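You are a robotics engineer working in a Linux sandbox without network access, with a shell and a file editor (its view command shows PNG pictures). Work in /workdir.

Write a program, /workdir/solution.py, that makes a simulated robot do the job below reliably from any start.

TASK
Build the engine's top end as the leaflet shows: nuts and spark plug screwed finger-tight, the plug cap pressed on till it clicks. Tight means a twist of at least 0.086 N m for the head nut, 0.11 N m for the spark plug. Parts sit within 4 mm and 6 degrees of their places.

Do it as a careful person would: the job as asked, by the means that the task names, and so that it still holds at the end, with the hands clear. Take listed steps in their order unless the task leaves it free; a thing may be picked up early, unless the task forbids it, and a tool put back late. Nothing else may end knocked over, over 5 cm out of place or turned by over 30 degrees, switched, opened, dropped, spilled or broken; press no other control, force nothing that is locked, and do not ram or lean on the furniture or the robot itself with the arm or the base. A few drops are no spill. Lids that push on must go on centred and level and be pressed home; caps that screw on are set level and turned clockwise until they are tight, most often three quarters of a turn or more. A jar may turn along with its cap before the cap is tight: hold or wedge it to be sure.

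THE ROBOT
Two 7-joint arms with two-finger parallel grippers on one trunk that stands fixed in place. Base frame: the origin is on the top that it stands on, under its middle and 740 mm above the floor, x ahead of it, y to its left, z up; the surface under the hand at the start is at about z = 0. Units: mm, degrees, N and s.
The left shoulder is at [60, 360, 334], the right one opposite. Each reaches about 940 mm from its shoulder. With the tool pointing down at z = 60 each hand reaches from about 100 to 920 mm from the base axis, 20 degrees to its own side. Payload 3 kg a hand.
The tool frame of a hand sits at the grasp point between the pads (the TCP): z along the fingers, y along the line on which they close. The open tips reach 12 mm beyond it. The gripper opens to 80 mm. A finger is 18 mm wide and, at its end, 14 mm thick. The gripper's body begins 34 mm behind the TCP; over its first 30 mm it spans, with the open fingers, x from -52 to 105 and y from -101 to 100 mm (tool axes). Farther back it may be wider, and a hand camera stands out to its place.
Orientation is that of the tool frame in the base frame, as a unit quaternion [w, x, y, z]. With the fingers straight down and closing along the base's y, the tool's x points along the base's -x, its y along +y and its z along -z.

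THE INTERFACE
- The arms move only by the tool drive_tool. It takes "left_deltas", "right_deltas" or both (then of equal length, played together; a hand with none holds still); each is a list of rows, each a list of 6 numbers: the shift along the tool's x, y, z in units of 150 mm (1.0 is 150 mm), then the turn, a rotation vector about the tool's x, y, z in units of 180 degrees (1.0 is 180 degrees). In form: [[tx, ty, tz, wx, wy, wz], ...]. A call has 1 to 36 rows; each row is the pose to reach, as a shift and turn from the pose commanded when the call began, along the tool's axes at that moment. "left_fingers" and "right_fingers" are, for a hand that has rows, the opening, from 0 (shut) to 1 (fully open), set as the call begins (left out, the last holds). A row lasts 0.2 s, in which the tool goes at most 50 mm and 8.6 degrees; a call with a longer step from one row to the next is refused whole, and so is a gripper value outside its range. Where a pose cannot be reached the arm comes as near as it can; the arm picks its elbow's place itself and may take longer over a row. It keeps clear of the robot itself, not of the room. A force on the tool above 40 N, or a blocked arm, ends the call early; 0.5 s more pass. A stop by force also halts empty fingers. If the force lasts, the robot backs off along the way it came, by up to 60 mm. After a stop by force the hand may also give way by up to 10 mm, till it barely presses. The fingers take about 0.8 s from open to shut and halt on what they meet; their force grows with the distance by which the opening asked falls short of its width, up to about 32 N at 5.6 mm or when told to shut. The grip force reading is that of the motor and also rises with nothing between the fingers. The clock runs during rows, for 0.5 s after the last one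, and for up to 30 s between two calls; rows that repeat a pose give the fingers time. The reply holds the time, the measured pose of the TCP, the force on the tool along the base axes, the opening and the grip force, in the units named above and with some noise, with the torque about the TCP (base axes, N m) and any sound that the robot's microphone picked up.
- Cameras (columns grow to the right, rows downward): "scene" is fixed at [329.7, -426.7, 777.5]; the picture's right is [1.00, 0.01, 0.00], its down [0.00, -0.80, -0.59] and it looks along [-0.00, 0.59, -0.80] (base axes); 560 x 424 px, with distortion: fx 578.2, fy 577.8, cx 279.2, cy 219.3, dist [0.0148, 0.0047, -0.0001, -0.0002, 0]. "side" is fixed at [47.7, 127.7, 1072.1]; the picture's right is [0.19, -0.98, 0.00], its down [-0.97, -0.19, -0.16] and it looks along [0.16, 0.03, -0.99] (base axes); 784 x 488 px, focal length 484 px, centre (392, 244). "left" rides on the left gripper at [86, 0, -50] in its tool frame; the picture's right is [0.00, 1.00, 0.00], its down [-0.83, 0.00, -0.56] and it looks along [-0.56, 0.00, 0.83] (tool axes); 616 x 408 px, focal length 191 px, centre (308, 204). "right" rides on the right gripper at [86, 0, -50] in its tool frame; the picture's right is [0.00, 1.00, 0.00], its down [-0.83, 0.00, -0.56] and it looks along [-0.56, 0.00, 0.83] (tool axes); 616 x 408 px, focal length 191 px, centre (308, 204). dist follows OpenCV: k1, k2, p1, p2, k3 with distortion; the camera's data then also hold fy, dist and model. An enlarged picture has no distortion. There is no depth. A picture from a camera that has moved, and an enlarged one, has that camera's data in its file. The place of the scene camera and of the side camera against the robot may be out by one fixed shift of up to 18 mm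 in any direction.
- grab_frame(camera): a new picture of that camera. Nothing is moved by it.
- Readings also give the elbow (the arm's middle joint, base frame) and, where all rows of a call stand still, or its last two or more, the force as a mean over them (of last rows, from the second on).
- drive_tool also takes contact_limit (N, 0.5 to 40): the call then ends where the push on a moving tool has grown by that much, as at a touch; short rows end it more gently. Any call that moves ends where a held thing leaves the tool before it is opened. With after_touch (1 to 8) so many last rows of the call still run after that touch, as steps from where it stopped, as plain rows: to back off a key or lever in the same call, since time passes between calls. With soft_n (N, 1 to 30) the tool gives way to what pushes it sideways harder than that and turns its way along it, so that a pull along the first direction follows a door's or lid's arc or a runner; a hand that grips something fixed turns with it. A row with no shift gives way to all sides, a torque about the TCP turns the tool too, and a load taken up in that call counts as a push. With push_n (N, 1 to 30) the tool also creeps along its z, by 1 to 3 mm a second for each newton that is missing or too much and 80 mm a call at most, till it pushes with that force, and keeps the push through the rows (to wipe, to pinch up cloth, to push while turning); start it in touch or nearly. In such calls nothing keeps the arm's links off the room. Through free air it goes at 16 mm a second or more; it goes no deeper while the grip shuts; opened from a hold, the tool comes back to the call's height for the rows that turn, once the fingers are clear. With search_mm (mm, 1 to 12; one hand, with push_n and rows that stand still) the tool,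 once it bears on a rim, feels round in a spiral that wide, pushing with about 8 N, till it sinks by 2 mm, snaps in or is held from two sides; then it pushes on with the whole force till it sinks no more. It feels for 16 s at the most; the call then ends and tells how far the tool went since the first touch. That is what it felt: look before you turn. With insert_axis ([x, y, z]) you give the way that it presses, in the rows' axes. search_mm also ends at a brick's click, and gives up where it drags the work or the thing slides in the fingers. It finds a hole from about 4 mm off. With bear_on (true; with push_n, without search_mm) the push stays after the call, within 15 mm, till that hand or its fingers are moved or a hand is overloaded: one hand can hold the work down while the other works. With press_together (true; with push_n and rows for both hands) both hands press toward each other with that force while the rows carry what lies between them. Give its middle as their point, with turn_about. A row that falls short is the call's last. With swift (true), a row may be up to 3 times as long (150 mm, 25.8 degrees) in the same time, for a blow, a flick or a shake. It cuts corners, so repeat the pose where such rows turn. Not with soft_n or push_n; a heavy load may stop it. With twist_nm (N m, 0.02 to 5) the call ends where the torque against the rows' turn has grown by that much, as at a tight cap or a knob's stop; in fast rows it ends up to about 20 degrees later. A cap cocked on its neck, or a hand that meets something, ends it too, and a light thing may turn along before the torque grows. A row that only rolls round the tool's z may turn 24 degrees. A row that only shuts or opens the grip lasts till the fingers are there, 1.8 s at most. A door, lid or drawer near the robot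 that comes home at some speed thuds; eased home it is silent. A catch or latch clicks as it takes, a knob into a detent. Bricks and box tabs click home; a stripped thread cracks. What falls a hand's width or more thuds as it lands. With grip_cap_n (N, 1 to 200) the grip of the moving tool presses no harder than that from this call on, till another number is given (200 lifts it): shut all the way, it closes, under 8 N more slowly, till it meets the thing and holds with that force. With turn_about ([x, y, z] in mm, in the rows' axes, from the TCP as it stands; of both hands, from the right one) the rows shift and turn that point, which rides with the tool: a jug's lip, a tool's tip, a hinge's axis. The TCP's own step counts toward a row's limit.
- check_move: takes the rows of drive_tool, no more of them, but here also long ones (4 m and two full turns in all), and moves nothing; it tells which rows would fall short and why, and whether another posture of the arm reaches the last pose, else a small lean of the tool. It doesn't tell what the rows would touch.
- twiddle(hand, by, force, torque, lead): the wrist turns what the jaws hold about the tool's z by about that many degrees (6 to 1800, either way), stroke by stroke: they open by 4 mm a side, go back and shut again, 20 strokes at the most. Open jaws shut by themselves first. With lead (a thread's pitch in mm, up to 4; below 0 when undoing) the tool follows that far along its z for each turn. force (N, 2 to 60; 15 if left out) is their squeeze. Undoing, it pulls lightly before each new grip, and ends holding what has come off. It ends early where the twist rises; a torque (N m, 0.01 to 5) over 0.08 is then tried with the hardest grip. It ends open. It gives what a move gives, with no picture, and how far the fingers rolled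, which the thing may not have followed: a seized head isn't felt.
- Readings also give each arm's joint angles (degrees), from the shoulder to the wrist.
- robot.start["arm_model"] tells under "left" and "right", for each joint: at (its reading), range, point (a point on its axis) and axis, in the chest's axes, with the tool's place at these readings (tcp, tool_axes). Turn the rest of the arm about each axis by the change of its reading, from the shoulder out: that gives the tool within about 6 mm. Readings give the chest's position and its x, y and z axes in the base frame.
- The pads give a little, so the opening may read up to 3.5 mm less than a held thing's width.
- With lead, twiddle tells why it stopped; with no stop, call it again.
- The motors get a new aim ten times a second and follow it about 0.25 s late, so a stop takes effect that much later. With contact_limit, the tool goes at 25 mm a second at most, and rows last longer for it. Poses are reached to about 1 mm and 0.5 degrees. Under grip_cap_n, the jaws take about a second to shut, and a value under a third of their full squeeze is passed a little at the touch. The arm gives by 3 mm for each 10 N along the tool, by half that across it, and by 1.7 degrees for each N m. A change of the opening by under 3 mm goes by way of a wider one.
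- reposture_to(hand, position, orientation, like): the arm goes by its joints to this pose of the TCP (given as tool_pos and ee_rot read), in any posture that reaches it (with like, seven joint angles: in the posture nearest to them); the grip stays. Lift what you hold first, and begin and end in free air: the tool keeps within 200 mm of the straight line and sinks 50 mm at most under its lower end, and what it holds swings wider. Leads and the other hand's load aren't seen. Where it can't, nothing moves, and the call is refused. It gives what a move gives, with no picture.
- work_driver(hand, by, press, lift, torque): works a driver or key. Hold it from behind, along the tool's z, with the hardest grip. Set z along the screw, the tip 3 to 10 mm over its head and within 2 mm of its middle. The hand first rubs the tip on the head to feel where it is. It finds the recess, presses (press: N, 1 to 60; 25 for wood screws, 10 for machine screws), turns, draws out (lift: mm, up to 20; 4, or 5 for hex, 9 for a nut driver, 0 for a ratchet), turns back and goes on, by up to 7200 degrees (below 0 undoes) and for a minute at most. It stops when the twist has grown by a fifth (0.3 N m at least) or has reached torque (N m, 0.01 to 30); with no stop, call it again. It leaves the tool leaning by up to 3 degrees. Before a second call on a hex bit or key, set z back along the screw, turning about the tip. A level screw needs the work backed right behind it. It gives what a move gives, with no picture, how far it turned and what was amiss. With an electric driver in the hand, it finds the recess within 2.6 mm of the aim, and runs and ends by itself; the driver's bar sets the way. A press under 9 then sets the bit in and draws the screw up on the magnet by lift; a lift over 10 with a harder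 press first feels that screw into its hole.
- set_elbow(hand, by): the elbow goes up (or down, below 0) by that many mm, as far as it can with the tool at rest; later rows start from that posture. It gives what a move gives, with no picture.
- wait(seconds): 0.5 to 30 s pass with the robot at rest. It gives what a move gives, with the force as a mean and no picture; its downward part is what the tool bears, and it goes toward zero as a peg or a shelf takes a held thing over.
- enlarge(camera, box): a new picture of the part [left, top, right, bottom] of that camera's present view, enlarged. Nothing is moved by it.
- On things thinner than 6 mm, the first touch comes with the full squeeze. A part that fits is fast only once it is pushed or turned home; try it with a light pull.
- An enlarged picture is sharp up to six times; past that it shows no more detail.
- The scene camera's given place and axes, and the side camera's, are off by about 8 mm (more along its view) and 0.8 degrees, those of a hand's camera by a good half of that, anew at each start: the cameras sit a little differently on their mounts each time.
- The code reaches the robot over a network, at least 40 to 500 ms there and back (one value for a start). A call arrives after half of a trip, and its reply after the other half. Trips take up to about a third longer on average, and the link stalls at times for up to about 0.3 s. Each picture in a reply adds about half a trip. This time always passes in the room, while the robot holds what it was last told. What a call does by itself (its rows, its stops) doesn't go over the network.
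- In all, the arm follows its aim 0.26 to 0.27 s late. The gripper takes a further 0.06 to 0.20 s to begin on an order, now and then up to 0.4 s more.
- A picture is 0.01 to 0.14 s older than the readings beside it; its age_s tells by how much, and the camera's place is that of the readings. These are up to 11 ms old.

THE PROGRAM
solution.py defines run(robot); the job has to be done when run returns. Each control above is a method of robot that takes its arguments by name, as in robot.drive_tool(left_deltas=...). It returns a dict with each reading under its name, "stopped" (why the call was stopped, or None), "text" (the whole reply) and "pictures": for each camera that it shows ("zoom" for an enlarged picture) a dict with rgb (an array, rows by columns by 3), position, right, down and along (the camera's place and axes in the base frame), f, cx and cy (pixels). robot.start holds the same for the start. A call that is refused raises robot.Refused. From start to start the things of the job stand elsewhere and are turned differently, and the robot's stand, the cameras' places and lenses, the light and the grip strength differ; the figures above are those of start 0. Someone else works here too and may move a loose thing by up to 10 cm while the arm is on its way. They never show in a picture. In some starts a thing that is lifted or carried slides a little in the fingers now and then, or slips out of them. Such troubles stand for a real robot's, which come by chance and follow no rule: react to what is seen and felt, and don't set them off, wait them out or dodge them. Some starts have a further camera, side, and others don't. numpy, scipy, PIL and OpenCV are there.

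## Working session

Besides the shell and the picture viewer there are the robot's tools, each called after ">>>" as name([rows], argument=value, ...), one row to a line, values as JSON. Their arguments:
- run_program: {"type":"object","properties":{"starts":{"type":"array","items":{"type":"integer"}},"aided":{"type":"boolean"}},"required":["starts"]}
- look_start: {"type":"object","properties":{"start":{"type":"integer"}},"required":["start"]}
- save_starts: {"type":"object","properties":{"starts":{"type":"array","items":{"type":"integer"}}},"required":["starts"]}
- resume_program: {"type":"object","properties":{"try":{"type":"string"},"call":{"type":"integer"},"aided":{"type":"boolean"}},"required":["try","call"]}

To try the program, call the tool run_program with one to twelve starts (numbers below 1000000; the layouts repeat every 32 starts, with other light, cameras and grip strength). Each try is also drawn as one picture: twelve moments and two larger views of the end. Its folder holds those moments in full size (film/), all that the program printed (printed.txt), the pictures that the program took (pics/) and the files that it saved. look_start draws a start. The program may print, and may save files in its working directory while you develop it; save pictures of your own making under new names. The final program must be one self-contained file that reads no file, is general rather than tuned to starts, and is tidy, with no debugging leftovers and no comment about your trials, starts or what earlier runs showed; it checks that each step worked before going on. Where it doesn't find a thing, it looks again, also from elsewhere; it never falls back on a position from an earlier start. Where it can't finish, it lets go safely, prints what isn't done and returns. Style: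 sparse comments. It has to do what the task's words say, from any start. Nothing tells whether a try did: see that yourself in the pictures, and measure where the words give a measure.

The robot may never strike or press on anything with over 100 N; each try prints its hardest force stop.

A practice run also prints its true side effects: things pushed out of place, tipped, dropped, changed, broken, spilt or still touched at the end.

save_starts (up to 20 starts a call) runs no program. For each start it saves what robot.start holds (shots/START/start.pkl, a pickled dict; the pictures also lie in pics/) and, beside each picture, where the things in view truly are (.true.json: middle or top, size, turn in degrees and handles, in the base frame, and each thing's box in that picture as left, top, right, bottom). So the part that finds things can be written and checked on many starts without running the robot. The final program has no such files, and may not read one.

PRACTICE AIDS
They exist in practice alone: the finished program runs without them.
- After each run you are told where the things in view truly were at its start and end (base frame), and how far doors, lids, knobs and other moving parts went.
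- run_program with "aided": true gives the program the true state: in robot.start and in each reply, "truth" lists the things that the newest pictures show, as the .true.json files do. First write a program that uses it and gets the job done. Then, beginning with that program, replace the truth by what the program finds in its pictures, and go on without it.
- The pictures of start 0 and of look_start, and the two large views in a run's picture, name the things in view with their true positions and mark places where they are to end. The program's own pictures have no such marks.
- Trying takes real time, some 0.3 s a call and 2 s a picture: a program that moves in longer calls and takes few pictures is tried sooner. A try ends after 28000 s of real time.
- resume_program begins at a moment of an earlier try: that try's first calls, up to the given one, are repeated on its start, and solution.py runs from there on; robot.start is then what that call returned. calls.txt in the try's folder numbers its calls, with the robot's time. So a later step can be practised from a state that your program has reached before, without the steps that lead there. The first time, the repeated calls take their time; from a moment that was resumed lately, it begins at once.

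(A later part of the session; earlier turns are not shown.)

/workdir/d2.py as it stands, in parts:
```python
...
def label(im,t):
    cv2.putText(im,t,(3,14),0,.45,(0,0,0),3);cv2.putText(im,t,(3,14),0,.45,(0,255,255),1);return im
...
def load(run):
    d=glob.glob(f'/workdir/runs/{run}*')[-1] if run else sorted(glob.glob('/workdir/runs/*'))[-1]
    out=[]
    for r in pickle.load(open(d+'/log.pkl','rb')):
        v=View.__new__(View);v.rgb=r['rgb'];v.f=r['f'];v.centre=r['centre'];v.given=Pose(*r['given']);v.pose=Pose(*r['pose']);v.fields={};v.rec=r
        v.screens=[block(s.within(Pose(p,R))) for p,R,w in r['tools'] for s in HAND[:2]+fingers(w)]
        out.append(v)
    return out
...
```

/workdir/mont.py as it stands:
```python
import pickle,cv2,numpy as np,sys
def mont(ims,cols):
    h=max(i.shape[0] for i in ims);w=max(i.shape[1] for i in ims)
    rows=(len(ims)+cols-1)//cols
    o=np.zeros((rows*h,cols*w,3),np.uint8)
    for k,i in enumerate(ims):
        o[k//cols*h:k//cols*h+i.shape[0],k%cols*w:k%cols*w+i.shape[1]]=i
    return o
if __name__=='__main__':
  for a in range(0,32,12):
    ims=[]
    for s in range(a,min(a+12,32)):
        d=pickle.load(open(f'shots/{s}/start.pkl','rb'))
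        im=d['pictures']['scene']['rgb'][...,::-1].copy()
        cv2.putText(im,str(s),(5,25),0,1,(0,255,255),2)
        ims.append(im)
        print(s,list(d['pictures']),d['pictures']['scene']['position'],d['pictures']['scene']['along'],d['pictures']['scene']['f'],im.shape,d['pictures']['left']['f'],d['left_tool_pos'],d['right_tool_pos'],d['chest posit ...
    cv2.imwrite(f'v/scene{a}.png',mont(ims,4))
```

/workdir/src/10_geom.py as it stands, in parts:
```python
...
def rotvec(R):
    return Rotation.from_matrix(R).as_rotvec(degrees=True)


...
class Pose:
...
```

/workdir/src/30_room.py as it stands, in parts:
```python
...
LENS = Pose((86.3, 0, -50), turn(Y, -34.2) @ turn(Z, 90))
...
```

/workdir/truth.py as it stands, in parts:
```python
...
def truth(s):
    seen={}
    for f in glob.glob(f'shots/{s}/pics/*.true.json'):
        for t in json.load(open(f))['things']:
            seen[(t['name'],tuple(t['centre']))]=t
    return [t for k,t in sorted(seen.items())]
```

```bash
cd /workdir; cat src/80_grip.py dbg.py build.py t.py d2.py truth.py
```

```text
HOVER = 70.0


class Grip:
    """A way to hold a thing: the tool's pose in the thing's frame, and the width between the fingers."""

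    def __init__(self, pose, width, lean, opening):
        self.pose, self.width, self.lean, self.opening = pose, width, lean, opening


class Planner:
    """Chooses the arm and the grip with which a thing is taken and put elsewhere."""

    def __init__(self, cell):
        self.cell = cell

    def grips(self, thing, lean):
        """The grips of this lean, either way, that leave the hand room, each with a penalty, best first."""
        kind, found = thing.kind, []
        room = [s for s in self.cell.solids((thing, "bench")) if s.distance(thing.middle) < 300]
        for hold in kind.holds:
            for yaw, signed in itertools.product(hold.yaws, {lean, -lean}):
                tool = thing.pose @ hand_pose(hold.point, yaw, signed)
                slant = np.degrees(np.arccos(np.clip(-tool.R[2, 2], -1, 1)))
                if slant > 62 or abs(tool.R[2, 1]) > 0.1 + 0.4 * (lean == 0):
                    continue
                for opening in (min(80, hold.width + 14), hold.width + 7):
                    tips = finger_skin(opening)
                    tool += Z * max(0, 1.5 - tool.at(tips)[:, 2].min())
                    hull = tool.at(HAND_HULL)
                    if hull[:, 2].min() < 4 or gap(room, hull, most=5) < 2 or gap(HAND, tool.local(thing.pose.at(kind.skin))) < 1:
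                        break
                    way = [tool + Z * h for h in (0, 15, 40, HOVER)]
                    clear = min(gap(room, np.array([p.at(tips) for p in way]), most=20).min() + 1,
                                gap(room, np.array([p.at(HAND_SKIN) for p in way]), most=20).min())
                    if clear > 2:
                        penalty = hold.penalty + 1.5 * lean + slant + 300 / clear - 15 + 30 * (opening < hold.width + 10)
                        found.append((penalty, Grip(thing.pose.inv @ tool, hold.width, signed, opening)))
                        break
        return sorted(found, key=lambda f: f[0])

    def placing(self, arm, thing, grip, goals, memo):
        """The best of some goals, each a thing's poses from first to last, for a grip: (cost, goal) or None."""
        best = None
        shell = np.vstack([HAND_SKIN, finger_skin(min(80, grip.width + 8))])
        for penalty, goal in goals:
            if best and penalty + 60 > best[0]:
                break
            tools = [p @ grip.pose for p in goal]
            key = (arm.side, *(tools[-1].p / 3).round(), *(tools[-1].R * 8).round().ravel())
            if key not in memo:
                way = [tools[0].toward(tools[-1], k) for k in (0, 0.5, 0.8, 1)]
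                clear = arm.hand_gap(way, shell, (thing,), False).min()
                plan = clear > 0.5 and self.cell.plan(arm, tools, grip.pose.local(thing.kind.skin))
                memo[key] = plan and plan[0] + 4 * max(0, 10 - clear)
            if memo[key] and (best is None or memo[key] + penalty < best[0]):
                best = memo[key] + penalty, goal
        return best

    def choose(self, thing, goals, most_lean=180):
        """The best (arm, grip, goal) for taking a thing to one of some goals, or None."""
        options, memo = [], {}
        for lean in range(0, most_lean + 1, 10):
            for penalty, grip in self.grips(thing, lean):
                if options and (penalty > min(o[1] for o in options) + 25 or len(options) > 15):
                    break
                tool = thing.pose @ grip.pose
                way = [tool + Z * HOVER, tool]
                for arm in self.cell.arms:
                    taking = gap(arm.base, tool.at(HAND_SKIN)) > 2 and self.cell.plan(arm, way)
                    placing = taking and self.placing(arm, thing, grip, goals, memo)
                    if placing:
                        options.append((penalty + taking[0] + placing[0], penalty, arm, grip, placing[1]))
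            if options and min(o[1] for o in options) < 3.5 * lean + 50:
                break
        return min(options, key=lambda o: o[0])[2:] if options else None


import pickle,time
np.set_printoptions(precision=2,suppress=True,linewidth=170)
LOG=[]
_look=Cell.look
def look(self,arm,target=None,size=None):
    v=_look(self,arm,target,size)
    LOG.append(dict(rgb=v.rgb,f=v.f,centre=v.centre,given=(v.given.p,v.given.R),pose=(v.pose.p,v.pose.R),hand=arm.side,t=self.state['time_s'],tag=TAG[0],
       tools=[(a.pose.p,a.pose.R,a.opening) for a in self.arms],target=target,items=[]))
    v.rec=LOG[-1]
    return v
Cell.look=look
TAG=['']
def note(v,name,pose): v.rec['items'].append((name,pose.p,pose.R))
def dump(): pickle.dump(LOG,open('log.pkl','wb'))
def say(cell,*a): print(f"[{cell.state['time_s']:.0f}]",*a)
def aided(cell):
    T=cell.state['truth']
    g=[t for t in T if t['name']=='base gasket'][0]['centre']
    E=cell.engine=Pose((g[0]+75,g[1]-245,0))
    cell.fixed['walls']=[Solid((-2000,2000),(410,600),(0,2000),0,E),Solid((405,600),(-2000,2000),(0,2000),0,E)]
    cell.fixed['next']=[Solid((-130,130),(-600,-420),(0,32),0,E),Solid((-130,400),(-1500,-580),(0,260),0,E),Solid((165,400),(-1500,-450),(0,265),0,E)]
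    cell.fixed['holder']=[Solid((40,100),(-330,-190),(0,40),0,E)]
    cell.fixed['rack']=[Solid((-91,-83),(105,295),(0,18),0,E),Solid((-67,-59),(105,295),(0,18),0,E),Solid((-97,-53),(100,300),(0,4),0,E)]
    cell.fixed['engine']=[s.within(E) for s in CASE]
    names={'hollow dowel':'dowel','cylinder barrel':'barrel','cylinder head':'head','head nut':'nut'}
    for t in T:
        n=names.get(t['name'],t['name'])
        if n=='top end leaflet':
            cell.fixed['leaflet']=[Solid((-210,210),(0,150),(0,305)).within(upright(t['centre'][:2]+[0],t['yaw'])@Pose((0,-97,0),turn(X,-28.7)))]
        elif n in KINDS:
            P=upright(t['centre'][:2]+[t['foot_top_z'][0]],t['yaw'])
            if n=='barrel': P=P@Pose((0,12,0))
            cell.things.append(Thing(KINDS[n],P))

import io,base64
NCALL=[0]
_call=Cell.call
def call(self,control,**a):
    NCALL[0]+=1
    return _call(self,control,**a)
Cell.call=call
class _P(pickle.Pickler):
    def persistent_id(self,o):
        if isinstance(o,type) and globals().get(o.__name__) is o and o.__module__==Pose.__module__: return ('g',o.__name__)
        if isinstance(o,Kind): return ('k',o.name)
        if type(o).__name__=='Robot': return ('r',0)
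def checkpoint(cell,name):
    st=cell.state;cell.state={k:v for k,v in st.items() if k!='pictures'}
    with open(f'ck_{NCALL[0]}_{name}.pkl'.replace(' ','_'),'wb') as f: _P(f).dump((NCALL[0],cell))
    cell.state=st;print('checkpoint',NCALL[0],name)
def restore(robot):
    if 'RESUME' not in globals(): return None
    class U(pickle.Unpickler):
        def persistent_load(self,p): return globals()[p[1]] if p[0]=='g' else KINDS[p[1]] if p[0]=='k' else robot
    NCALL[0],cell=U(io.BytesIO(base64.b64decode(RESUME))).load()
    cell.state.update(robot.start)
    return cell
import glob,sys,base64
def source(upto='99'):
    return ''.join(open(f).read() for f in sorted(glob.glob('/workdir/src/*.py')) if f.split('/')[-1][:2]<=upto)
if __name__=='__main__':
    s=source(sys.argv[1] if len(sys.argv)>1 else '99')
    for f in sys.argv[2:]:
        s+=f"RESUME={base64.b64encode(open(f,'rb').read())!r}\n" if f.endswith('.pkl') else open(f).read()
    compile(s,'solution.py','exec'); open('/workdir/solution.py','w').write(s.rstrip()+'\n')
from d2 import *
exec(open('dbg.py').read())
from truth import truth
class Rb:
    def __init__(s,n):
        s.start=pickle.load(open(f'shots/{n}/start.pkl','rb'));s.start['truth']=truth(n)
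def goals(E,name):
    def g(x,y,z0,z1,yaws): return [(0,[E@upright((x,y,z),a) for z in (z0,z1)]) for a in yaws]
    return {'reed valve':g(0,POCKET_Y,90,53,(90,270)),'dowel':g(-23,23,210,186,range(0,360,30)),'base gasket':g(0,0,210,165,range(0,360,90)),
     'head gasket':g(0,0,210,175,range(0,360,90)),'barrel':g(0,0,210,102,[-90]),'head':g(0,0,210,170,(90,270)),'nut':g(23,23,210,196,range(0,360,30)),
     'spark plug':g(0,0,210,182,range(0,360,30)),'plug cap':g(0,0,260,215,range(0,360,30))}[name]
if __name__=='__main__':
  for n in map(int,sys.argv[1:]):
    cell=Cell(Rb(n));aided(cell);P=Planner(cell);out=[]
    for name in KINDS:
        for t in [t for t in cell.things if t.kind.name==name]:
            t0=time.time()
            c=P.choose(t,goals(cell.engine,name),0 if name in('nut','spark plug') else 45)
            if c: out.append(f"{name[:6]}:{c[0].side[0]}{c[1].lean or ''}"+(f"/{norm(c[1].pose.p[:2]):.0f}" if norm(c[1].pose.p[:2])>1 else ''))
            else: out.append(f"**{name}@{t.pose.p[:2]}({(lambda c:c and c[0].side[0]+str(c[1].lean))(P.choose(t,[(0,[upright(cell.engine.at((-50,-200,z)),a) for z in(50,0)]) for a in range(0,360,30)],60))})**")
            out[-1]+=f"[{time.time()-t0:.0f}]" if time.time()-t0>5 else ""
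            cell.things.remove(t)
    print(n,*out,flush=True)
import pickle,time,glob,sys
from build import source
from mont import mont
from dev import hcat,vcat
exec(source('89'))
def overlay(view,items,crop=None,size=400,flip=False):
    im=view.rgb[...,::-1].copy(); im=(255*(im/255.)**.8).astype('u1')
    x0=y0=0;s=1
    P=[view.project(pose.at(view.edges(sh,pose)[0])) for sh,pose in items]
    if crop and sum(map(len,P)):
        a=np.vstack(P);c=(a.min(0)+a.max(0))/2;h=np.ptp(a,axis=0).max()*crop/2+4
        x0,y0=c-h;s=size/(2*h)
        im=cv2.warpAffine(im,np.array([[s,0,-x0*s],[0,s,-y0*s]]),(size,size),flags=cv2.INTER_CUBIC)
    elif crop: im=cv2.resize(im,(size,size))
    for k,a in enumerate(P):
        for u in (a-(x0,y0))*s: cv2.circle(im,(int(u[0]*16),int(u[1]*16)),10,[(0,255,0),(255,0,255),(0,200,255)][k%3],-1,cv2.LINE_AA,4)
    return im[::-1,::-1].copy() if flip else im
def label(im,t):
    cv2.putText(im,t,(3,14),0,.45,(0,0,0),3);cv2.putText(im,t,(3,14),0,.45,(0,255,255),1);return im
np.set_printoptions(precision=2,suppress=True,linewidth=170)
def tune(make,params,score,steps=(.8,.4,.2,.1)):
    p=dict(params);best=score(make(**p))
    for s in steps:
        for k in p:
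            for d in (1,-1):
                for _ in range(6):
                    q=dict(p);q[k]=round(q[k]+d*s,2);v=score(make(**q))
                    if v<=best:break
                    p,best=q,v
    return p,best
def load(run):
    d=glob.glob(f'/workdir/runs/{run}*')[-1] if run else sorted(glob.glob('/workdir/runs/*'))[-1]
    out=[]
    for r in pickle.load(open(d+'/log.pkl','rb')):
        v=View.__new__(View);v.rgb=r['rgb'];v.f=r['f'];v.centre=r['centre'];v.given=Pose(*r['given']);v.pose=Pose(*r['pose']);v.fields={};v.rec=r
        v.screens=[block(s.within(Pose(p,R))) for p,R,w in r['tools'] for s in HAND[:2]+fingers(w)]
        out.append(v)
    return out
def shape_of(n): return KINDS[n].shape if n in KINDS else globals()[n]
def sheet(V,idx,cols=4,scale=.75,marks=True,name='v/a.png'):
    ims=[]
    for i in idx:
        v=V[i];im=overlay(v,[(shape_of(n),Pose(p,R)) for n,p,R in v.rec['items']] if marks else [],flip=True)
        ims.append(label(cv2.resize(im,None,fx=scale,fy=scale,interpolation=cv2.INTER_AREA),f"{i} {v.rec['hand'][0]} {v.rec['t']:.0f}s {v.rec['tag']}"))
    cv2.imwrite(name,mont(ims,cols))
import json,glob
def truth(s):
    seen={}
    for f in glob.glob(f'shots/{s}/pics/*.true.json'):
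        for t in json.load(open(f))['things']:
            seen[(t['name'],tuple(t['centre']))]=t
    return [t for k,t in sorted(seen.items())]
```

```bash
cd /workdir; cat probe.py p2.py; cat dev.py | head -90; ls runs; ls runs/017; python3 -c "
from truth import truth
for t in truth(0): print(t)
"
```

```text
def run(robot):
    try: probe(robot)
    finally: dump()
def extra(r): return [l[:200] for l in r['text'].split('\n') if not l.startswith(('left_','right_','chest','time_s','left joints','right joints','hardest','stops so'))]
def st(cell,arm,r,tag):
    say(cell,tag,'p',arm.engine.local(arm.pose.p),'F',arm.read('wrist_force'),'T',arm.read('ft_torque'),'w',arm.opening,arm.read('gripper_force'),'|',extra(r))
NAMES={'hollow dowel':'dowel','cylinder barrel':'barrel','cylinder head':'head','head nut':'nut'}
def probe(robot):
    cell=restore(robot)
    if cell is None:
        cell=Cell(robot);aided(cell);cell.step=0
        for arm in cell.arms[::-1]:
            TAG[0]='cal';t=time.time()
            V=cell.calibrate(arm);f=cell.solve_mount(arm,V)
            say(cell,arm.side,np.array(f),arm.mount.p,rotvec(arm.mount.R),arm.engine.p,arm.engine.yaw,time.time()-t)
        checkpoint(cell,'cal')
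    P=Planner(cell);E=cell.engine
    def fetch(name,x,y,z0,z1,yaws,lean=40):
        thing=[t for t in cell.things if t.kind.name==name and t.pose.p[2]<40][0];k=thing.kind;TAG[0]='pick '+name
        while True:
            arm,grip,goal=P.choose(thing,[(0,[E@upright((x,y,z),a) for z in (z0,z1)]) for a in yaws],lean)
            G=thing.pose@grip.pose
            arm.grip(grip.opening);cell.go(arm,[G@Pose((0,0,-HOVER)),G])
            v=cell.look(arm,thing.middle,k.size*1.2+10)
            if match(k.shape,[v],[thing.pose],2)[0]>.2: break
            cell.look(arm)
            t=min([t for t in cell.state['truth'] if NAMES.get(t['name'],t['name'])==name],key=lambda t:norm(t['centre']-thing.middle))
            thing.pose=upright(t['centre'][:2]+[t['foot_top_z'][0]],t['yaw'])@Pose((0,12*(name=='barrel'),0));say(cell,'moved',t)
        x=adjust(k.shape,[v],lambda x,v:nudged(thing.pose,x),[3,3,.3,.01,.01,3],[1.5,.8,.4,.25]);thing.pose=nudged(thing.pose,x);note(v,k.name,thing.pose)
        G=thing.pose@grip.pose
        say(cell,name,arm.side,grip.lean,'seen',x)
        arm.move(G+Z*3,contact_limit=8);arm.settle(G,.5);say(cell,' at',arm.pose.p-G.p)
        r=arm.grip(0);st(cell,arm,r,' grip')
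        held=arm.pose.inv@thing.pose
        cell.things.remove(thing);arm.load=held.at(k.skin)
        r=arm.shift(Z*50,hold=3);st(cell,arm,r,' lifted');say(cell,arm.read('mean force'))
        TAG[0]='align '+name
        goal=[arm.engine@E.inv@g for g in goal]
        cell.go(arm,[g@held.inv for g in goal])
        v=cell.look(arm,(arm.pose@held).p+Z*(k.top/2-8),k.size+40)
        s,f=cell.register(v,ENGINE,arm.engine,1);say(cell,'  reg',s,f);note(v,'ENGINE',arm.engine+s)
        tool=arm.pose
        x=adjust(k.shape,[v],lambda x,v:tool@nudged(held,x,np.zeros(3)),[2,2,2,2,3,3 if k.period else .01],[1.5,.8,.4,.25,.2])
        held=nudged(held,x,np.zeros(3));note(v,name,tool@held);say(cell,'  inhand',x,match(k.shape,[v],[tool@held],.3))
        return arm,thing,held,goal[0]+s
    def tool_at(z): return (goal+Z*(z-arm.engine.local(goal.p)[2]))@held.inv
    def foot(): return arm.engine.local((arm.pose@held).p)
    def down(z,step=6,**kw):
        r=arm.move(tool_at(z),step,**kw);st(cell,arm,r,f' to {z}: foot {foot()}');return r['stopped']
    def align(z):
        arm.settle(tool_at(z));say(cell,'  aligned',foot())
    def search(mm=3,n=8,rows=5):
        r=arm.drive(np.zeros((rows,6)),push_n=n,search_mm=mm);st(cell,arm,r,f' search: foot {foot()}')
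    def shot(): cell.look(arm,(arm.pose@held).p+Z*thing.kind.top/2,thing.kind.size+40)
    def release(z,by=8):
        TAG[0]='after '+thing.kind.name;shot()
        r=arm.grip(min(80,thing.kind.width+by));st(cell,arm,r,' open');arm.load=np.zeros((0,3))
        r=arm.move(arm.aim@Pose((0,0,-60)));st(cell,arm,r,' up')
        thing.pose=E@arm.engine.inv@(goal+Z*(z-arm.engine.local(goal.p)[2]));cell.things.append(thing)
        cell.look(arm,thing.middle,thing.kind.size+60);tell()
    def tell():
        print([(t['name'],t['centre'],t['yaw'],t['tilt']) for t in cell.state['truth'] if norm(np.array(t['centre'][:2])-cell.engine.p[:2])<100 and t['centre'][2]>50])
    while cell.step<STOP:
        n=cell.step
        if n==0:
            arm,thing,held,goal=fetch('reed valve',0,POCKET_Y,86,53,(90,270));align(80)
            if down(50,contact_limit=6) and foot()[2]>60: search()
            release(53)
        if n in(1,2):
            arm,thing,held,goal=fetch('dowel',*STUDS[2*n-2],207,186,range(0,360,30));align(203)
            if down(186,contact_limit=5): search()
            release(93)
        if n in(3,5):
            arm,thing,held,goal=fetch('base gasket' if n==3 else 'head gasket',0,0,207,165,range(0,360,90));align(203)
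            if down(162,contact_limit=5) and foot()[2]>190: search()
            release(100 if n==3 else 168)
        if n==4:
            arm,thing,held,goal=fetch('barrel',0,0,207,102,[-90]);align(203)
            for z in (180,140,120,98):
                if down(z,contact_limit=8): search(3,12);break
            release(102,14)
        if n==6:
            arm,thing,held,goal=fetch('head',0,0,207,170,(90,270));align(203)
            if down(166,contact_limit=6): search(3,12)
            release(170,14)
        if n in (7,8):
            for a in cell.arms: a.base=arm_base(a.shoulder)
            arm,thing,held,goal=fetch('nut',*STUDS[n-7],207,196,range(0,360,30),0);align(203)
            down(190,contact_limit=4);shot();tell()
            if n==8:
                r=arm.grip(22);st(cell,arm,r,' open');cell.call('wait',seconds=1);shot();tell()
            for by in (180,360,720,1800,1800):
                r=cell.call('twiddle',hand=arm.side,by=by,lead=1.25,torque=0.11,force=15);arm.check_aim(0);st(cell,arm,r,f' twiddle {by}');shot();tell()
                if 'twist' in r['text']: break
            release(190)
        if n==9:
            arm,thing,held,goal=fetch('spark plug',0,0,207,180,range(0,360,30),0);align(193)
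            down(175,contact_limit=4);shot();tell()
            for by in (180,360,720,1800,1800):
                r=cell.call('twiddle',hand=arm.side,by=by,lead=1.25,torque=0.14,force=15);arm.check_aim(0);st(cell,arm,r,f' twiddle {by}');shot();tell()
                if 'twist' in r['text']: break
            release(178)
        if n==10:
            arm,thing,held,goal=fetch('plug cap',0,0,258,215,range(0,360,30),0);align(254)
            down(200,contact_limit=4);shot();tell()
            for i in range(8):
                r=arm.shift(Z*-1.5,hold=2);st(cell,arm,r,f' press {foot()}');tell()
                if arm.force[2]>30 or 'click' in r['text']: break
            release(215)
        cell.step+=1;checkpoint(cell,str(cell.step))
STOP=11
def extra(r): return [l[:200] for l in r['text'].split('\n') if not l.startswith(('left_','right_','chest','time_s','left joints','right joints','hardest','stops so'))]
def st(cell,arm,r,tag):
    say(cell,tag,'p',arm.engine.local(arm.pose.p),'F',arm.read('wrist_force'),'T',arm.read('ft_torque'),'w',arm.opening,arm.read('gripper_force'),'|',extra(r),[k for k in r if not k.startswith(('left','right','chest'))])
def run(robot):
    cell=restore(robot);L,arm=cell.arms
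    cap=cell.things[-1]
    def tell():
        cell.look(arm,cell.engine.at((0,0,230)),110)
        print([(t['name'],t['centre'],t['yaw'],t['tilt']) for t in cell.state['truth'] if t['name']=='plug cap'])
    arm.grip(28);arm.move(Pose(arm.engine.at((0,0,213.5+40)),arm.aim.R));arm.grip(0);tell()
    for i in range(12):
        r=arm.shift(Z*-1.5,hold=2);st(cell,arm,r,'press')
        if arm.force[2]>32 or r['stopped']: break
    tell()
    arm.move(arm.pose)
    for i in range(3):
        r=arm.shift(Z*1,hold=2);st(cell,arm,r,'pull')
    arm.grip(28);arm.shift(Z*40);tell();dump()
import numpy as np,cv2,pickle
from scipy.spatial.transform import Rotation as Rot
from scipy.optimize import least_squares
from lib0 import *
from mont import mont
def axes(p): return np.array([p['right'],p['down'],p['along']]).T
def cam(p,c):
    R=axes(p); return p['position']+R@c[:3], R@Rot.from_rotvec(c[3:6],degrees=True).as_matrix()
def ray(p,c,uv):
    o,R=cam(p,c); uv=np.asarray(uv,float); f=p['f']*(1+(c[6] if len(c)>6 else 0))
    d=np.stack([(uv[...,0]-p['cx'])/f,(uv[...,1]-p['cy'])/f,np.ones(uv.shape[:-1])],-1)@R.T
    return o,d/np.linalg.norm(d,axis=-1,keepdims=True)
def proj(p,c,X):
    o,R=cam(p,c); x=(np.asarray(X,float)-o)@R; f=p['f']*(1+(c[6] if len(c)>6 else 0))
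    return np.stack([p['cx']+f*x[...,0]/x[...,2],p['cy']+f*x[...,1]/x[...,2]],-1)
def onplane(p,c,uv,z=0):
    o,d=ray(p,c,uv); return o+d*((z-o[2])/d[...,2])[...,None]
def tri(obs,c):
    A=np.zeros((3,3));b=np.zeros(3)
    for p,uv in obs:
        o,d=ray(p,c,uv); M=np.eye(3)-np.outer(d,d); A+=M;b+=M@o
    X=np.linalg.solve(A,b); return X,[np.linalg.norm(proj(p,c,X)-uv).round(1) for p,uv in obs]
def calib(L,half=0.5,withf=False):
    sift=cv2.SIFT_create(1500,contrastThreshold=0.02,enable_precise_upscale=True)
    F=[]
    for p in L:
        k,d=sift.detectAndCompute(cv2.cvtColor(p['rgb'],cv2.COLOR_RGB2GRAY),None)
        uv=np.array([x.pt for x in k])+half
        ok=(uv[:,1]-p['cy'])/p['f']<0.3
        F.append((uv[ok],d[ok]))
    P=[];bf=cv2.BFMatcher()
    for i in range(len(L)):
        for j in range(i):
            if np.linalg.norm(L[i]['position']-L[j]['position'])<20: continue
            m=[a for a,b in bf.knnMatch(F[i][1],F[j][1],k=2) if a.distance<.7*b.distance]
            if len(m)>5: P.append((i,j,F[i][0][[a.queryIdx for a in m]],F[j][0][[a.trainIdx for a in m]]))
    def res(c):
        o=[]
        for i,j,a,b in P:
            o1,d1=ray(L[i],c,a);o2,d2=ray(L[j],c,b);t=o2-o1
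            n1=np.cross(t,d1);n2=np.cross(t,d2)
            o.append((n1*d2).sum(1)/np.sqrt((n1**2).sum(1)*(1/L[j]['f']**2+1e-6)+(n2**2).sum(1)*(1/L[i]['f']**2+1e-6)))
        return np.concatenate(o)
    c=np.zeros(7 if withf else 6)
    for s in (3,1,.4):
        r=least_squares(res,c,loss='cauchy',f_scale=s);c=r.x
    e=res(c);ok=abs(e)<1
    print(len(e),ok.sum(),e[ok].std(),c.round(3),(np.sqrt(np.diag(np.linalg.inv(r.jac.T@r.jac)))*e[ok].std()).round(3))
    return c
def ortho(p,c,x0,x1,y0,y1,z,s,grid=None):
    ys=np.arange(y1,y0,-s)-s/2; xs=np.arange(x1,x0,-s)-s/2
    X,Y=np.meshgrid(xs,ys,indexing='ij'); uv=(proj(p,c,np.stack([X,Y,0*X+z],-1))-.5).astype('f4')
    im=cv2.remap(p['rgb'][...,::-1].copy(),uv[...,0],uv[...,1],cv2.INTER_CUBIC)
    if grid:
        for x in np.arange(np.ceil(x0/grid)*grid,x1,grid):
            r=int((x1-x)/s); im[min(r,im.shape[0]-1),::3]=(0,255,255); cv2.putText(im,f'{x:g}',(0,r),0,.4,(0,255,255))
        for y in np.arange(np.ceil(y0/grid)*grid,y1,grid):
            r=int((y1-y)/s); im[::3,min(r,im.shape[1]-1)]=(0,255,255); cv2.putText(im,f'{y:g}',(r,10),0,.4,(0,255,255))
    return im
def draw_solids(im,p,c,solids,step=12,col=(0,255,255)):
    for s in solids:
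        P=s.skin(step); o,R=cam(p,c); P=P[((P-o)@R)[:,2]>20]
        for u in proj(p,c,P):
            if 0<=u[0]<im.shape[1] and 0<=u[1]<im.shape[0]: im[int(u[1]),int(u[0])]=col
    return im
def plane(p,c,o,ex,ey,a0,a1,b0,b1,s,grid=5):
    A,B=np.meshgrid(np.arange(a0,a1,s)+s/2,np.arange(b1,b0,-s)-s/2)
    uv=(proj(p,c,np.array(o)+A[...,None]*ex+B[...,None]*ey)-.5).astype('f4')
    im=cv2.remap(p['rgb'][...,::-1].copy(),uv[...,0],uv[...,1],cv2.INTER_CUBIC)
    im=(255*(im/255.)**.7).astype('u1')
    for a in np.arange(np.ceil(a0/grid)*grid,a1,grid):
        r=int((a-a0)/s); im[::4,r]=(0,255,255); cv2.putText(im,f'{a:g}',(r,10),0,.35,(0,255,255))
    for b in np.arange(np.floor(b1/grid)*grid,b0,-grid):
        r=int((b1-b)/s); im[r,::4]=(0,255,255); cv2.putText(im,f'{b:g}',(0,r),0,.35,(0,255,255))
    return im
def side(p,c,o,w,z0,z1,s,grid=5):
    d=np.array(o)-p['position'];d[2]=0;d/=np.linalg.norm(d)
    return plane(p,c,o,np.cross(d,[0,0,1]),np.array([0,0,1.]),-w,w,z0,z1,s,grid)
def top(p,c,o,yaw,w,h,s,grid=5):
    R=Rz(yaw);return plane(p,c,o,R[:,0],R[:,1],-w,w,-h,h,s,grid)
def hcat(ims):
    h=max(i.shape[0] for i in ims);return np.hstack([np.pad(i,((0,h-i.shape[0]),(0,4),(0,0))) for i in ims])
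def vcat(ims):
    w=max(i.shape[1] for i in ims);return np.vstack([np.pad(i,((0,4),(0,w-i.shape[1]),(0,0))) for i in ims])
003_start0
004_start0
005_start29
007_start0
008_start7
009_start26
010_start12
011_start12
012_start26
013_start26
014_start26
015_start26
016_start26
017_start26
018_start26
{'name': 'base gasket', 'centre': [245.0, 400.0, 19.0], 'size': [63.0, 63.0, 2.0], 'yaw': -90.0, 'tilt': 0, 'foot_top_z': [18.0, 20.0], 'box': [272, 3, 309, 52]}
{'name': 'cylinder barrel', 'centre': [239.0, 516.0, 33.0], 'size': [98.0, 90.0, 66.0], 'yaw': -159.0, 'tilt': 0, 'foot_top_z': [0.0, 66.0], 'box': [325, 0, 389, 66]}
{'name': 'cylinder head', 'centre': [402.0, 352.0, 12.0], 'size': [98.0, 66.0, 24.0], 'yaw': 76.0, 'tilt': 0, 'foot_top_z': [0.0, 24.0], 'box': [251, 101, 298, 142]}
{'name': 'head gasket', 'centre': [245.0, 300.0, 19.0], 'size': [63.0, 63.0, 2.0], 'yaw': -90.0, 'tilt': 0, 'foot_top_z': [18.0, 20.0], 'box': [212, 4, 255, 52]}
{'name': 'head nut', 'centre': [207.0, -15.0, 9.0], 'size': [15.0, 13.0, 18.0], 'yaw': -167.0, 'tilt': 0, 'foot_top_z': [0.0, 18.0], 'box': [39, 0, 59, 9]}
{'name': 'head nut', 'centre': [265.0, -132.0, 9.0], 'size': [15.0, 13.0, 18.0], 'yaw': -38.0, 'tilt': 0, 'foot_top_z': [0.0, 18.0], 'box': [0, 41, 22, 52]}
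{'name': 'head nut', 'centre': [298.0, -20.0, 9.0], 'size': [15.0, 13.0, 18.0], 'yaw': -155.0, 'tilt': 0, 'foot_top_z': [0.0, 18.0]}
{'name': 'head nut', 'centre': [427.0, 130.0, 9.0], 'size': [15.0, 13.0, 18.0], 'yaw': 156.0, 'tilt': 0, 'foot_top_z': [0.0, 18.0], 'box': [176, 130, 186, 138]}
{'name': 'hollow dowel', 'centre': [92.0, 183.0, 8.0], 'size': [10.0, 10.0, 16.0], 'yaw': 31.0, 'tilt': 0, 'foot_top_z': [0.0, 16.0]}
{'name': 'hollow dowel', 'centre': [128.0, -33.0, 8.0], 'size': [10.0, 10.0, 16.0], 'yaw': 69.0, 'tilt': 0, 'foot_top_z': [0.0, 16.0]}
{'name': 'plug cap', 'centre': [284.0, 28.0, 25.0], 'size': [20.0, 20.0, 49.0], 'yaw': 165.0, 'tilt': 0, 'foot_top_z': [0.0, 49.0], 'box': [76, 50, 109, 60]}
{'name': 'reed valve', 'centre': [167.0, 38.0, 25.0], 'size': [46.0, 36.0, 50.0], 'yaw': 95.0, 'tilt': 0, 'foot_top_z': [0.0, 50.0]}
{'name': 'spark plug', 'centre': [402.0, 225.0, 36.0], 'size': [24.0, 21.0, 72.0], 'yaw': -83.0, 'tilt': 0, 'foot_top_z': [0.0, 73.0], 'box': [205, 118, 223, 131]}
{'name': 'top end leaflet', 'centre': [598.0, 147.0, 133.0], 'size': [420.0, 193.0, 265.0], 'yaw': -88.0, 'tilt': 0, 'foot_top_z': [0.0, 265.0], 'box': [57, 160, 287, 293]}ls: cannot access 'runs/017': No such file or directory
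```

View /workdir/start0/pics/000_scene.png

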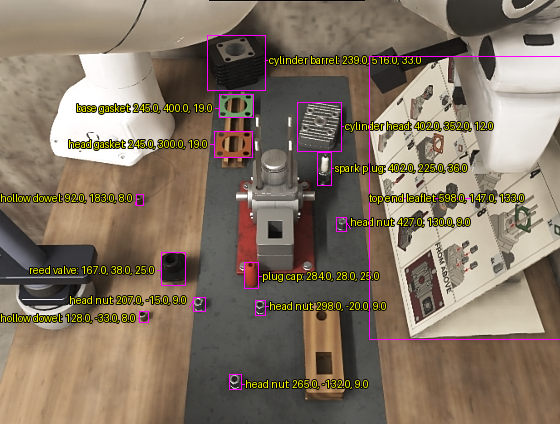

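View /workdir/start0/pics/000_side.png

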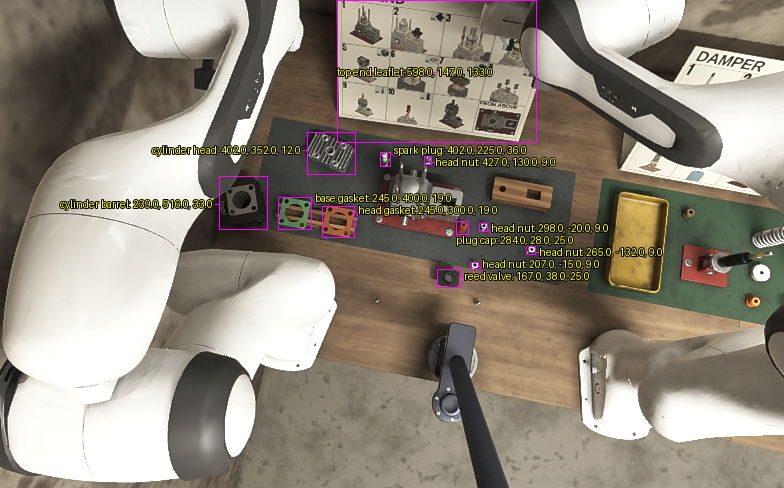

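```bash
cd /workdir; ls runs/017_start26 runs/004_start0 runs/008_start7 | head -60; cat collect.py; python3 -c "
from d2 import *
V=load('017')
for v in V[:12]: print(v.rec['tag'],v.f,v.centre,v.rgb.shape,rotvec((Pose(*v.rec['tools'][v.rec['hand']=='right'][:2])@LENS).R.T@v.given.R))
"; cat shots/29/pics/000_scene.json; echo; cat shots/0/pics/000_scene.json
```

```text
runs/004_start0:
calls.txt
film.png
log.pkl
printed.txt
solution.py

runs/008_start7:
calls.txt
film.png
log.pkl
printed.txt
solution.py

runs/017_start26:
calls.txt
ck_268_8.pkl
ck_306_9.pkl
ck_337_10.pkl
ck_373_11.pkl
film.png
log.pkl
printed.txt
solution.py
import pickle,time
class Cell:
    def __init__(self,robot):
        self.robot,self.state=robot,dict(robot.start)
        self.arms=[Arm(self,s) for s in ('left','right')]
        self.arms[0].other,self.arms[1].other=self.arms[::-1]
        self.room={'trunk':TRUNK}
        self.log=[]
    def solids(self,skip=()): return [s for k,v in self.room.items() if k not in skip for s in v]
    def call(self,name,**k):
        r=getattr(self.robot,name)(**k); self.state.update(r); return r
    def shot(self,arm,tag,target=None,zoom=1):
        if zoom==1: pic=self.robot.grab_frame(camera=arm.side)['pictures'][arm.side]
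        else:
            c=(arm.pose@LENS@arm.mount).local(target)
            u,v=308+190.7*c[0]/c[2],204+190.7*c[1]/c[2]
            w,hh=308/zoom,204/zoom
            u=np.clip(u,w,616-w);v=np.clip(v,hh,408-hh)
            pic=self.robot.enlarge(camera=arm.side,box=[float(u-w),float(v-hh),float(u+w),float(v+hh)])['pictures']['zoom']
        pic=dict(pic); pic['tag']=tag; pic['hand']=arm.side; pic['tool']=(arm.pose.p,arm.pose.R); pic['grip']=arm.opening
        self.log.append(pic); return pic
    def dump(s): pickle.dump(s.log,open('log.pkl','wb'))
def setup(robot):
    cell=Cell(robot)
    T=robot.start['truth']
    g=[t for t in T if t['name']=='base gasket'][0]['centre']
    E=Pose((g[0]+75,g[1]-245,0))
    cell.room['bench']=[Solid((-2000,2000),(-2000,2000),(-50,0)),Solid((-2000,2000),(410,600),(0,2000),0,E),Solid((405,600),(-2000,2000),(0,2000),0,E),
       Solid((-130,130),(-600,-420),(0,32),0,E),Solid((-130,400),(-1500,-580),(0,260),0,E),Solid((165,400),(-1500,-450),(0,265),0,E),Solid((40,100),(-330,-190),(0,40),0,E)]
    cell.room['engine']=[s.within(E) for s in (Solid((-60,60),(-118,68),(0,10)),Solid((-62,62),(-45,45),(0,100)),Solid((-28,28),(-112,0),(0,80)),Solid((-27,27),(-27,27),(0,200)))]
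    things={}
    for k,t in enumerate(T):
        F=upright(t['centre'],t['yaw']);s=np.array(t['size'])/2
        if 'leaflet' in t['name']:
            cell.room[f"{t['name']}{k}"]=[Solid((-210,210),(0,150),(0,305)).within(upright(t['centre'][:2]+[0],t['yaw'])@Pose((0,-97,0),turn(X,-28.7)))]
        else:
            cell.room[f"{t['name']}{k}"]=[Solid((-s[0],s[0]),(-s[1],s[1]),(-s[2],s[2]),0,F)]
            things[f"{t['name']}{k}"]=t
    return cell,E,things
def view_pose(target,az,el,dist,off=0):
    d=vec(np.cos(np.radians(el))*np.cos(np.radians(az)),np.cos(np.radians(el))*np.sin(np.radians(az)),np.sin(np.radians(el)))
    R=turn(Z,az+180)@turn(Y,-((90-el)+off-34.2))@DOWN
    return Pose(np.array(target)+dist*d-R@LENS.p,R)
pick nut 1143.7 [324.  189.1] (408, 616, 3) [-0.02 -0.26 -0.12]
align nut 700.2 [320.2 -27.3] (408, 616, 3) [-0.19  0.06  0.09]
align nut 648.8 [325.2 -56. ] (408, 616, 3) [-0.24  0.05 -0.01]
align nut 648.9 [325.5 -56.2] (408, 616, 3) [-0.21  0.1   0.07]
align nut 648.8 [325.5 -56.3] (408, 616, 3) [-0.19  0.12  0.06]
align nut 648.8 [325.9 -56. ] (408, 616, 3) [-0.16  0.04 -0.04]
align nut 648.3 [326.  -55.6] (408, 616, 3) [-0.13 -0.03 -0.08]
after nut 648.3 [326.  -55.6] (408, 616, 3) [-0.13 -0.04 -0.08]
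after nut 780.3 [320.8 170.1] (408, 616, 3) [-0.14 -0.05 -0.06]
pick nut 1143.7 [328.8 188.5] (408, 616, 3) [-0.15  0.13  0.1 ]
align nut 702.1 [320.9 -23.3] (408, 616, 3) [-0.19  0.11 -0.01]
align nut 647.5 [323.5 -46.6] (408, 616, 3) [-0.13  0.07 -0.01]
{"position": [345.9, -209.2, 943.2], "right": [0.9881, 0.1539, 0.0], "down": [0.1176, -0.7551, -0.645], "along": [-0.0993, 0.6373, -0.7642], "f": 578.2, "cx": 279.2, "cy": 219.3, "fy": 577.8, "dist": [0.0148, 0.0047, -0.0001, -0.0002, 0], "model": "radial", "age_s": 0.054}
{"position": [329.7, -426.7, 777.5], "right": [1.0, 0.0055, 0.0], "down": [0.0044, -0.8039, -0.5948], "along": [-0.0033, 0.5948, -0.8039], "f": 578.2, "cx": 279.2, "cy": 219.3, "fy": 577.8, "dist": [0.0148, 0.0047, -0.0001, -0.0002, 0], "model": "radial", "age_s": 0.035}
```

```bash
cd /workdir; python3 -c "
from d2 import *
ims=[]
for n in range(32):
    s=pickle.load(open(f'shots/{n}/start.pkl','rb'))
    ims.append(label(cv2.resize(s['pictures']['scene']['rgb'][...,::-1],None,fx=.42,fy=.42,interpolation=cv2.INTER_AREA),f'{n}'))
    print(n,list(s['pictures']),np.array(s['left_tool_pos']),np.array(s['right_tool_pos']))
cv2.imwrite('v/a.png',mont(ims,8))
"
```

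```text
0 ['scene', 'right', 'left', 'side'] [403.1 432.8 419.2] [517.1  -7.8 363.3]
1 ['scene', 'right', 'left', 'side'] [471.3 347.  430.6] [479.1 -76.7 370.6]
2 ['scene', 'right', 'left', 'side'] [468.8 264.7 373.7] [ 623.5 -119.   367.7]
3 ['scene', 'right', 'left', 'side'] [503.1 393.5 432.5] [483.5 -43.3 404.3]
4 ['scene', 'right', 'left', 'side'] [542.3 373.1 437.4] [ 665.4 -134.6  402.2]
5 ['scene', 'right', 'left', 'side'] [551.1 357.9 354. ] [ 619.9 -176.6  433. ]
6 ['scene', 'right', 'left', 'side'] [571.  336.6 389.5] [ 612.7 -225.2  419.7]
7 ['scene', 'right', 'left', 'side'] [486.5 326.5 395.3] [ 570.9 -123.5  362.3]
8 ['scene', 'right', 'left', 'side'] [588.  354.  379.4] [ 623.8 -162.3  394.5]
9 ['scene', 'right', 'left', 'side'] [578.3 200.6 377.5] [ 643.8 -258.8  375.8]
10 ['scene', 'right', 'left', 'side'] [444.  284.2 418.2] [ 618.8 -135.9  376. ]
11 ['scene', 'right', 'left', 'side'] [398.1 557.2 382.3] [554.8   0.5 390.3]
12 ['scene', 'right', 'left', 'side'] [455.9 325.2 373.9] [ 678.8 -149.   435. ]
13 ['scene', 'right', 'left', 'side'] [430.1 377.  345.2] [545.5 -16.1 362.9]
14 ['scene', 'right', 'left', 'side'] [417.1 433.8 440.2] [485.2  -8.5 385.6]
15 ['scene', 'right', 'left', 'side'] [547.2 332.1 379.1] [ 554.1 -102.2  360.9]
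16 ['scene', 'right', 'left', 'side'] [440.9 528.3 407.7] [482.2  53.7 389.1]
17 ['scene', 'right', 'left', 'side'] [476.1 356.9 349.2] [ 674.7 -167.6  399.1]
18 ['scene', 'right', 'left', 'side'] [424.6 346.3 387.1] [482.4 -51.4 397.8]
19 ['scene', 'right', 'left', 'side'] [435.6 483.2 414.4] [575.5   1.  408.2]
20 ['scene', 'right', 'left', 'side'] [513.9 278.5 378.4] [ 557.  -272.9  345.4]
21 ['scene', 'right', 'left', 'side'] [540.7 348.6 363. ] [480.9 -63.1 382.7]
22 ['scene', 'right', 'left', 'side'] [592.9 269.5 377.8] [ 644.9 -269.   435. ]
23 ['scene', 'right', 'left', 'side'] [513.3 291.  432.4] [ 564.9 -199.4  344.4]
24 ['scene', 'right', 'left', 'side'] [429.8 317.4 344. ] [526.9 -92.3 339.3]
25 ['scene', 'right', 'left', 'side'] [584.4 157.4 412.2] [ 517.3 -255.1  403.7]
26 ['scene', 'right', 'left', 'side'] [386.3 455.4 412.6] [483.7 -37.3 415.2]
27 ['scene', 'right', 'left', 'side'] [510.1 357.8 375. ] [ 646.6 -113.7  382.9]
28 ['scene', 'right', 'left', 'side'] [562.  300.6 378.2] [ 603.6 -181.1  418.3]
29 ['scene', 'right', 'left', 'side'] [ 68.3 779.6 342.8] [636.6  23.  337.6]
30 ['scene', 'right', 'left', 'side'] [413.7 446.  440.2] [594.6  57.9 342.3]
31 ['scene', 'right', 'left', 'side'] [394.5 444.6 386.6] [481.4  59.9 417.9]
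```

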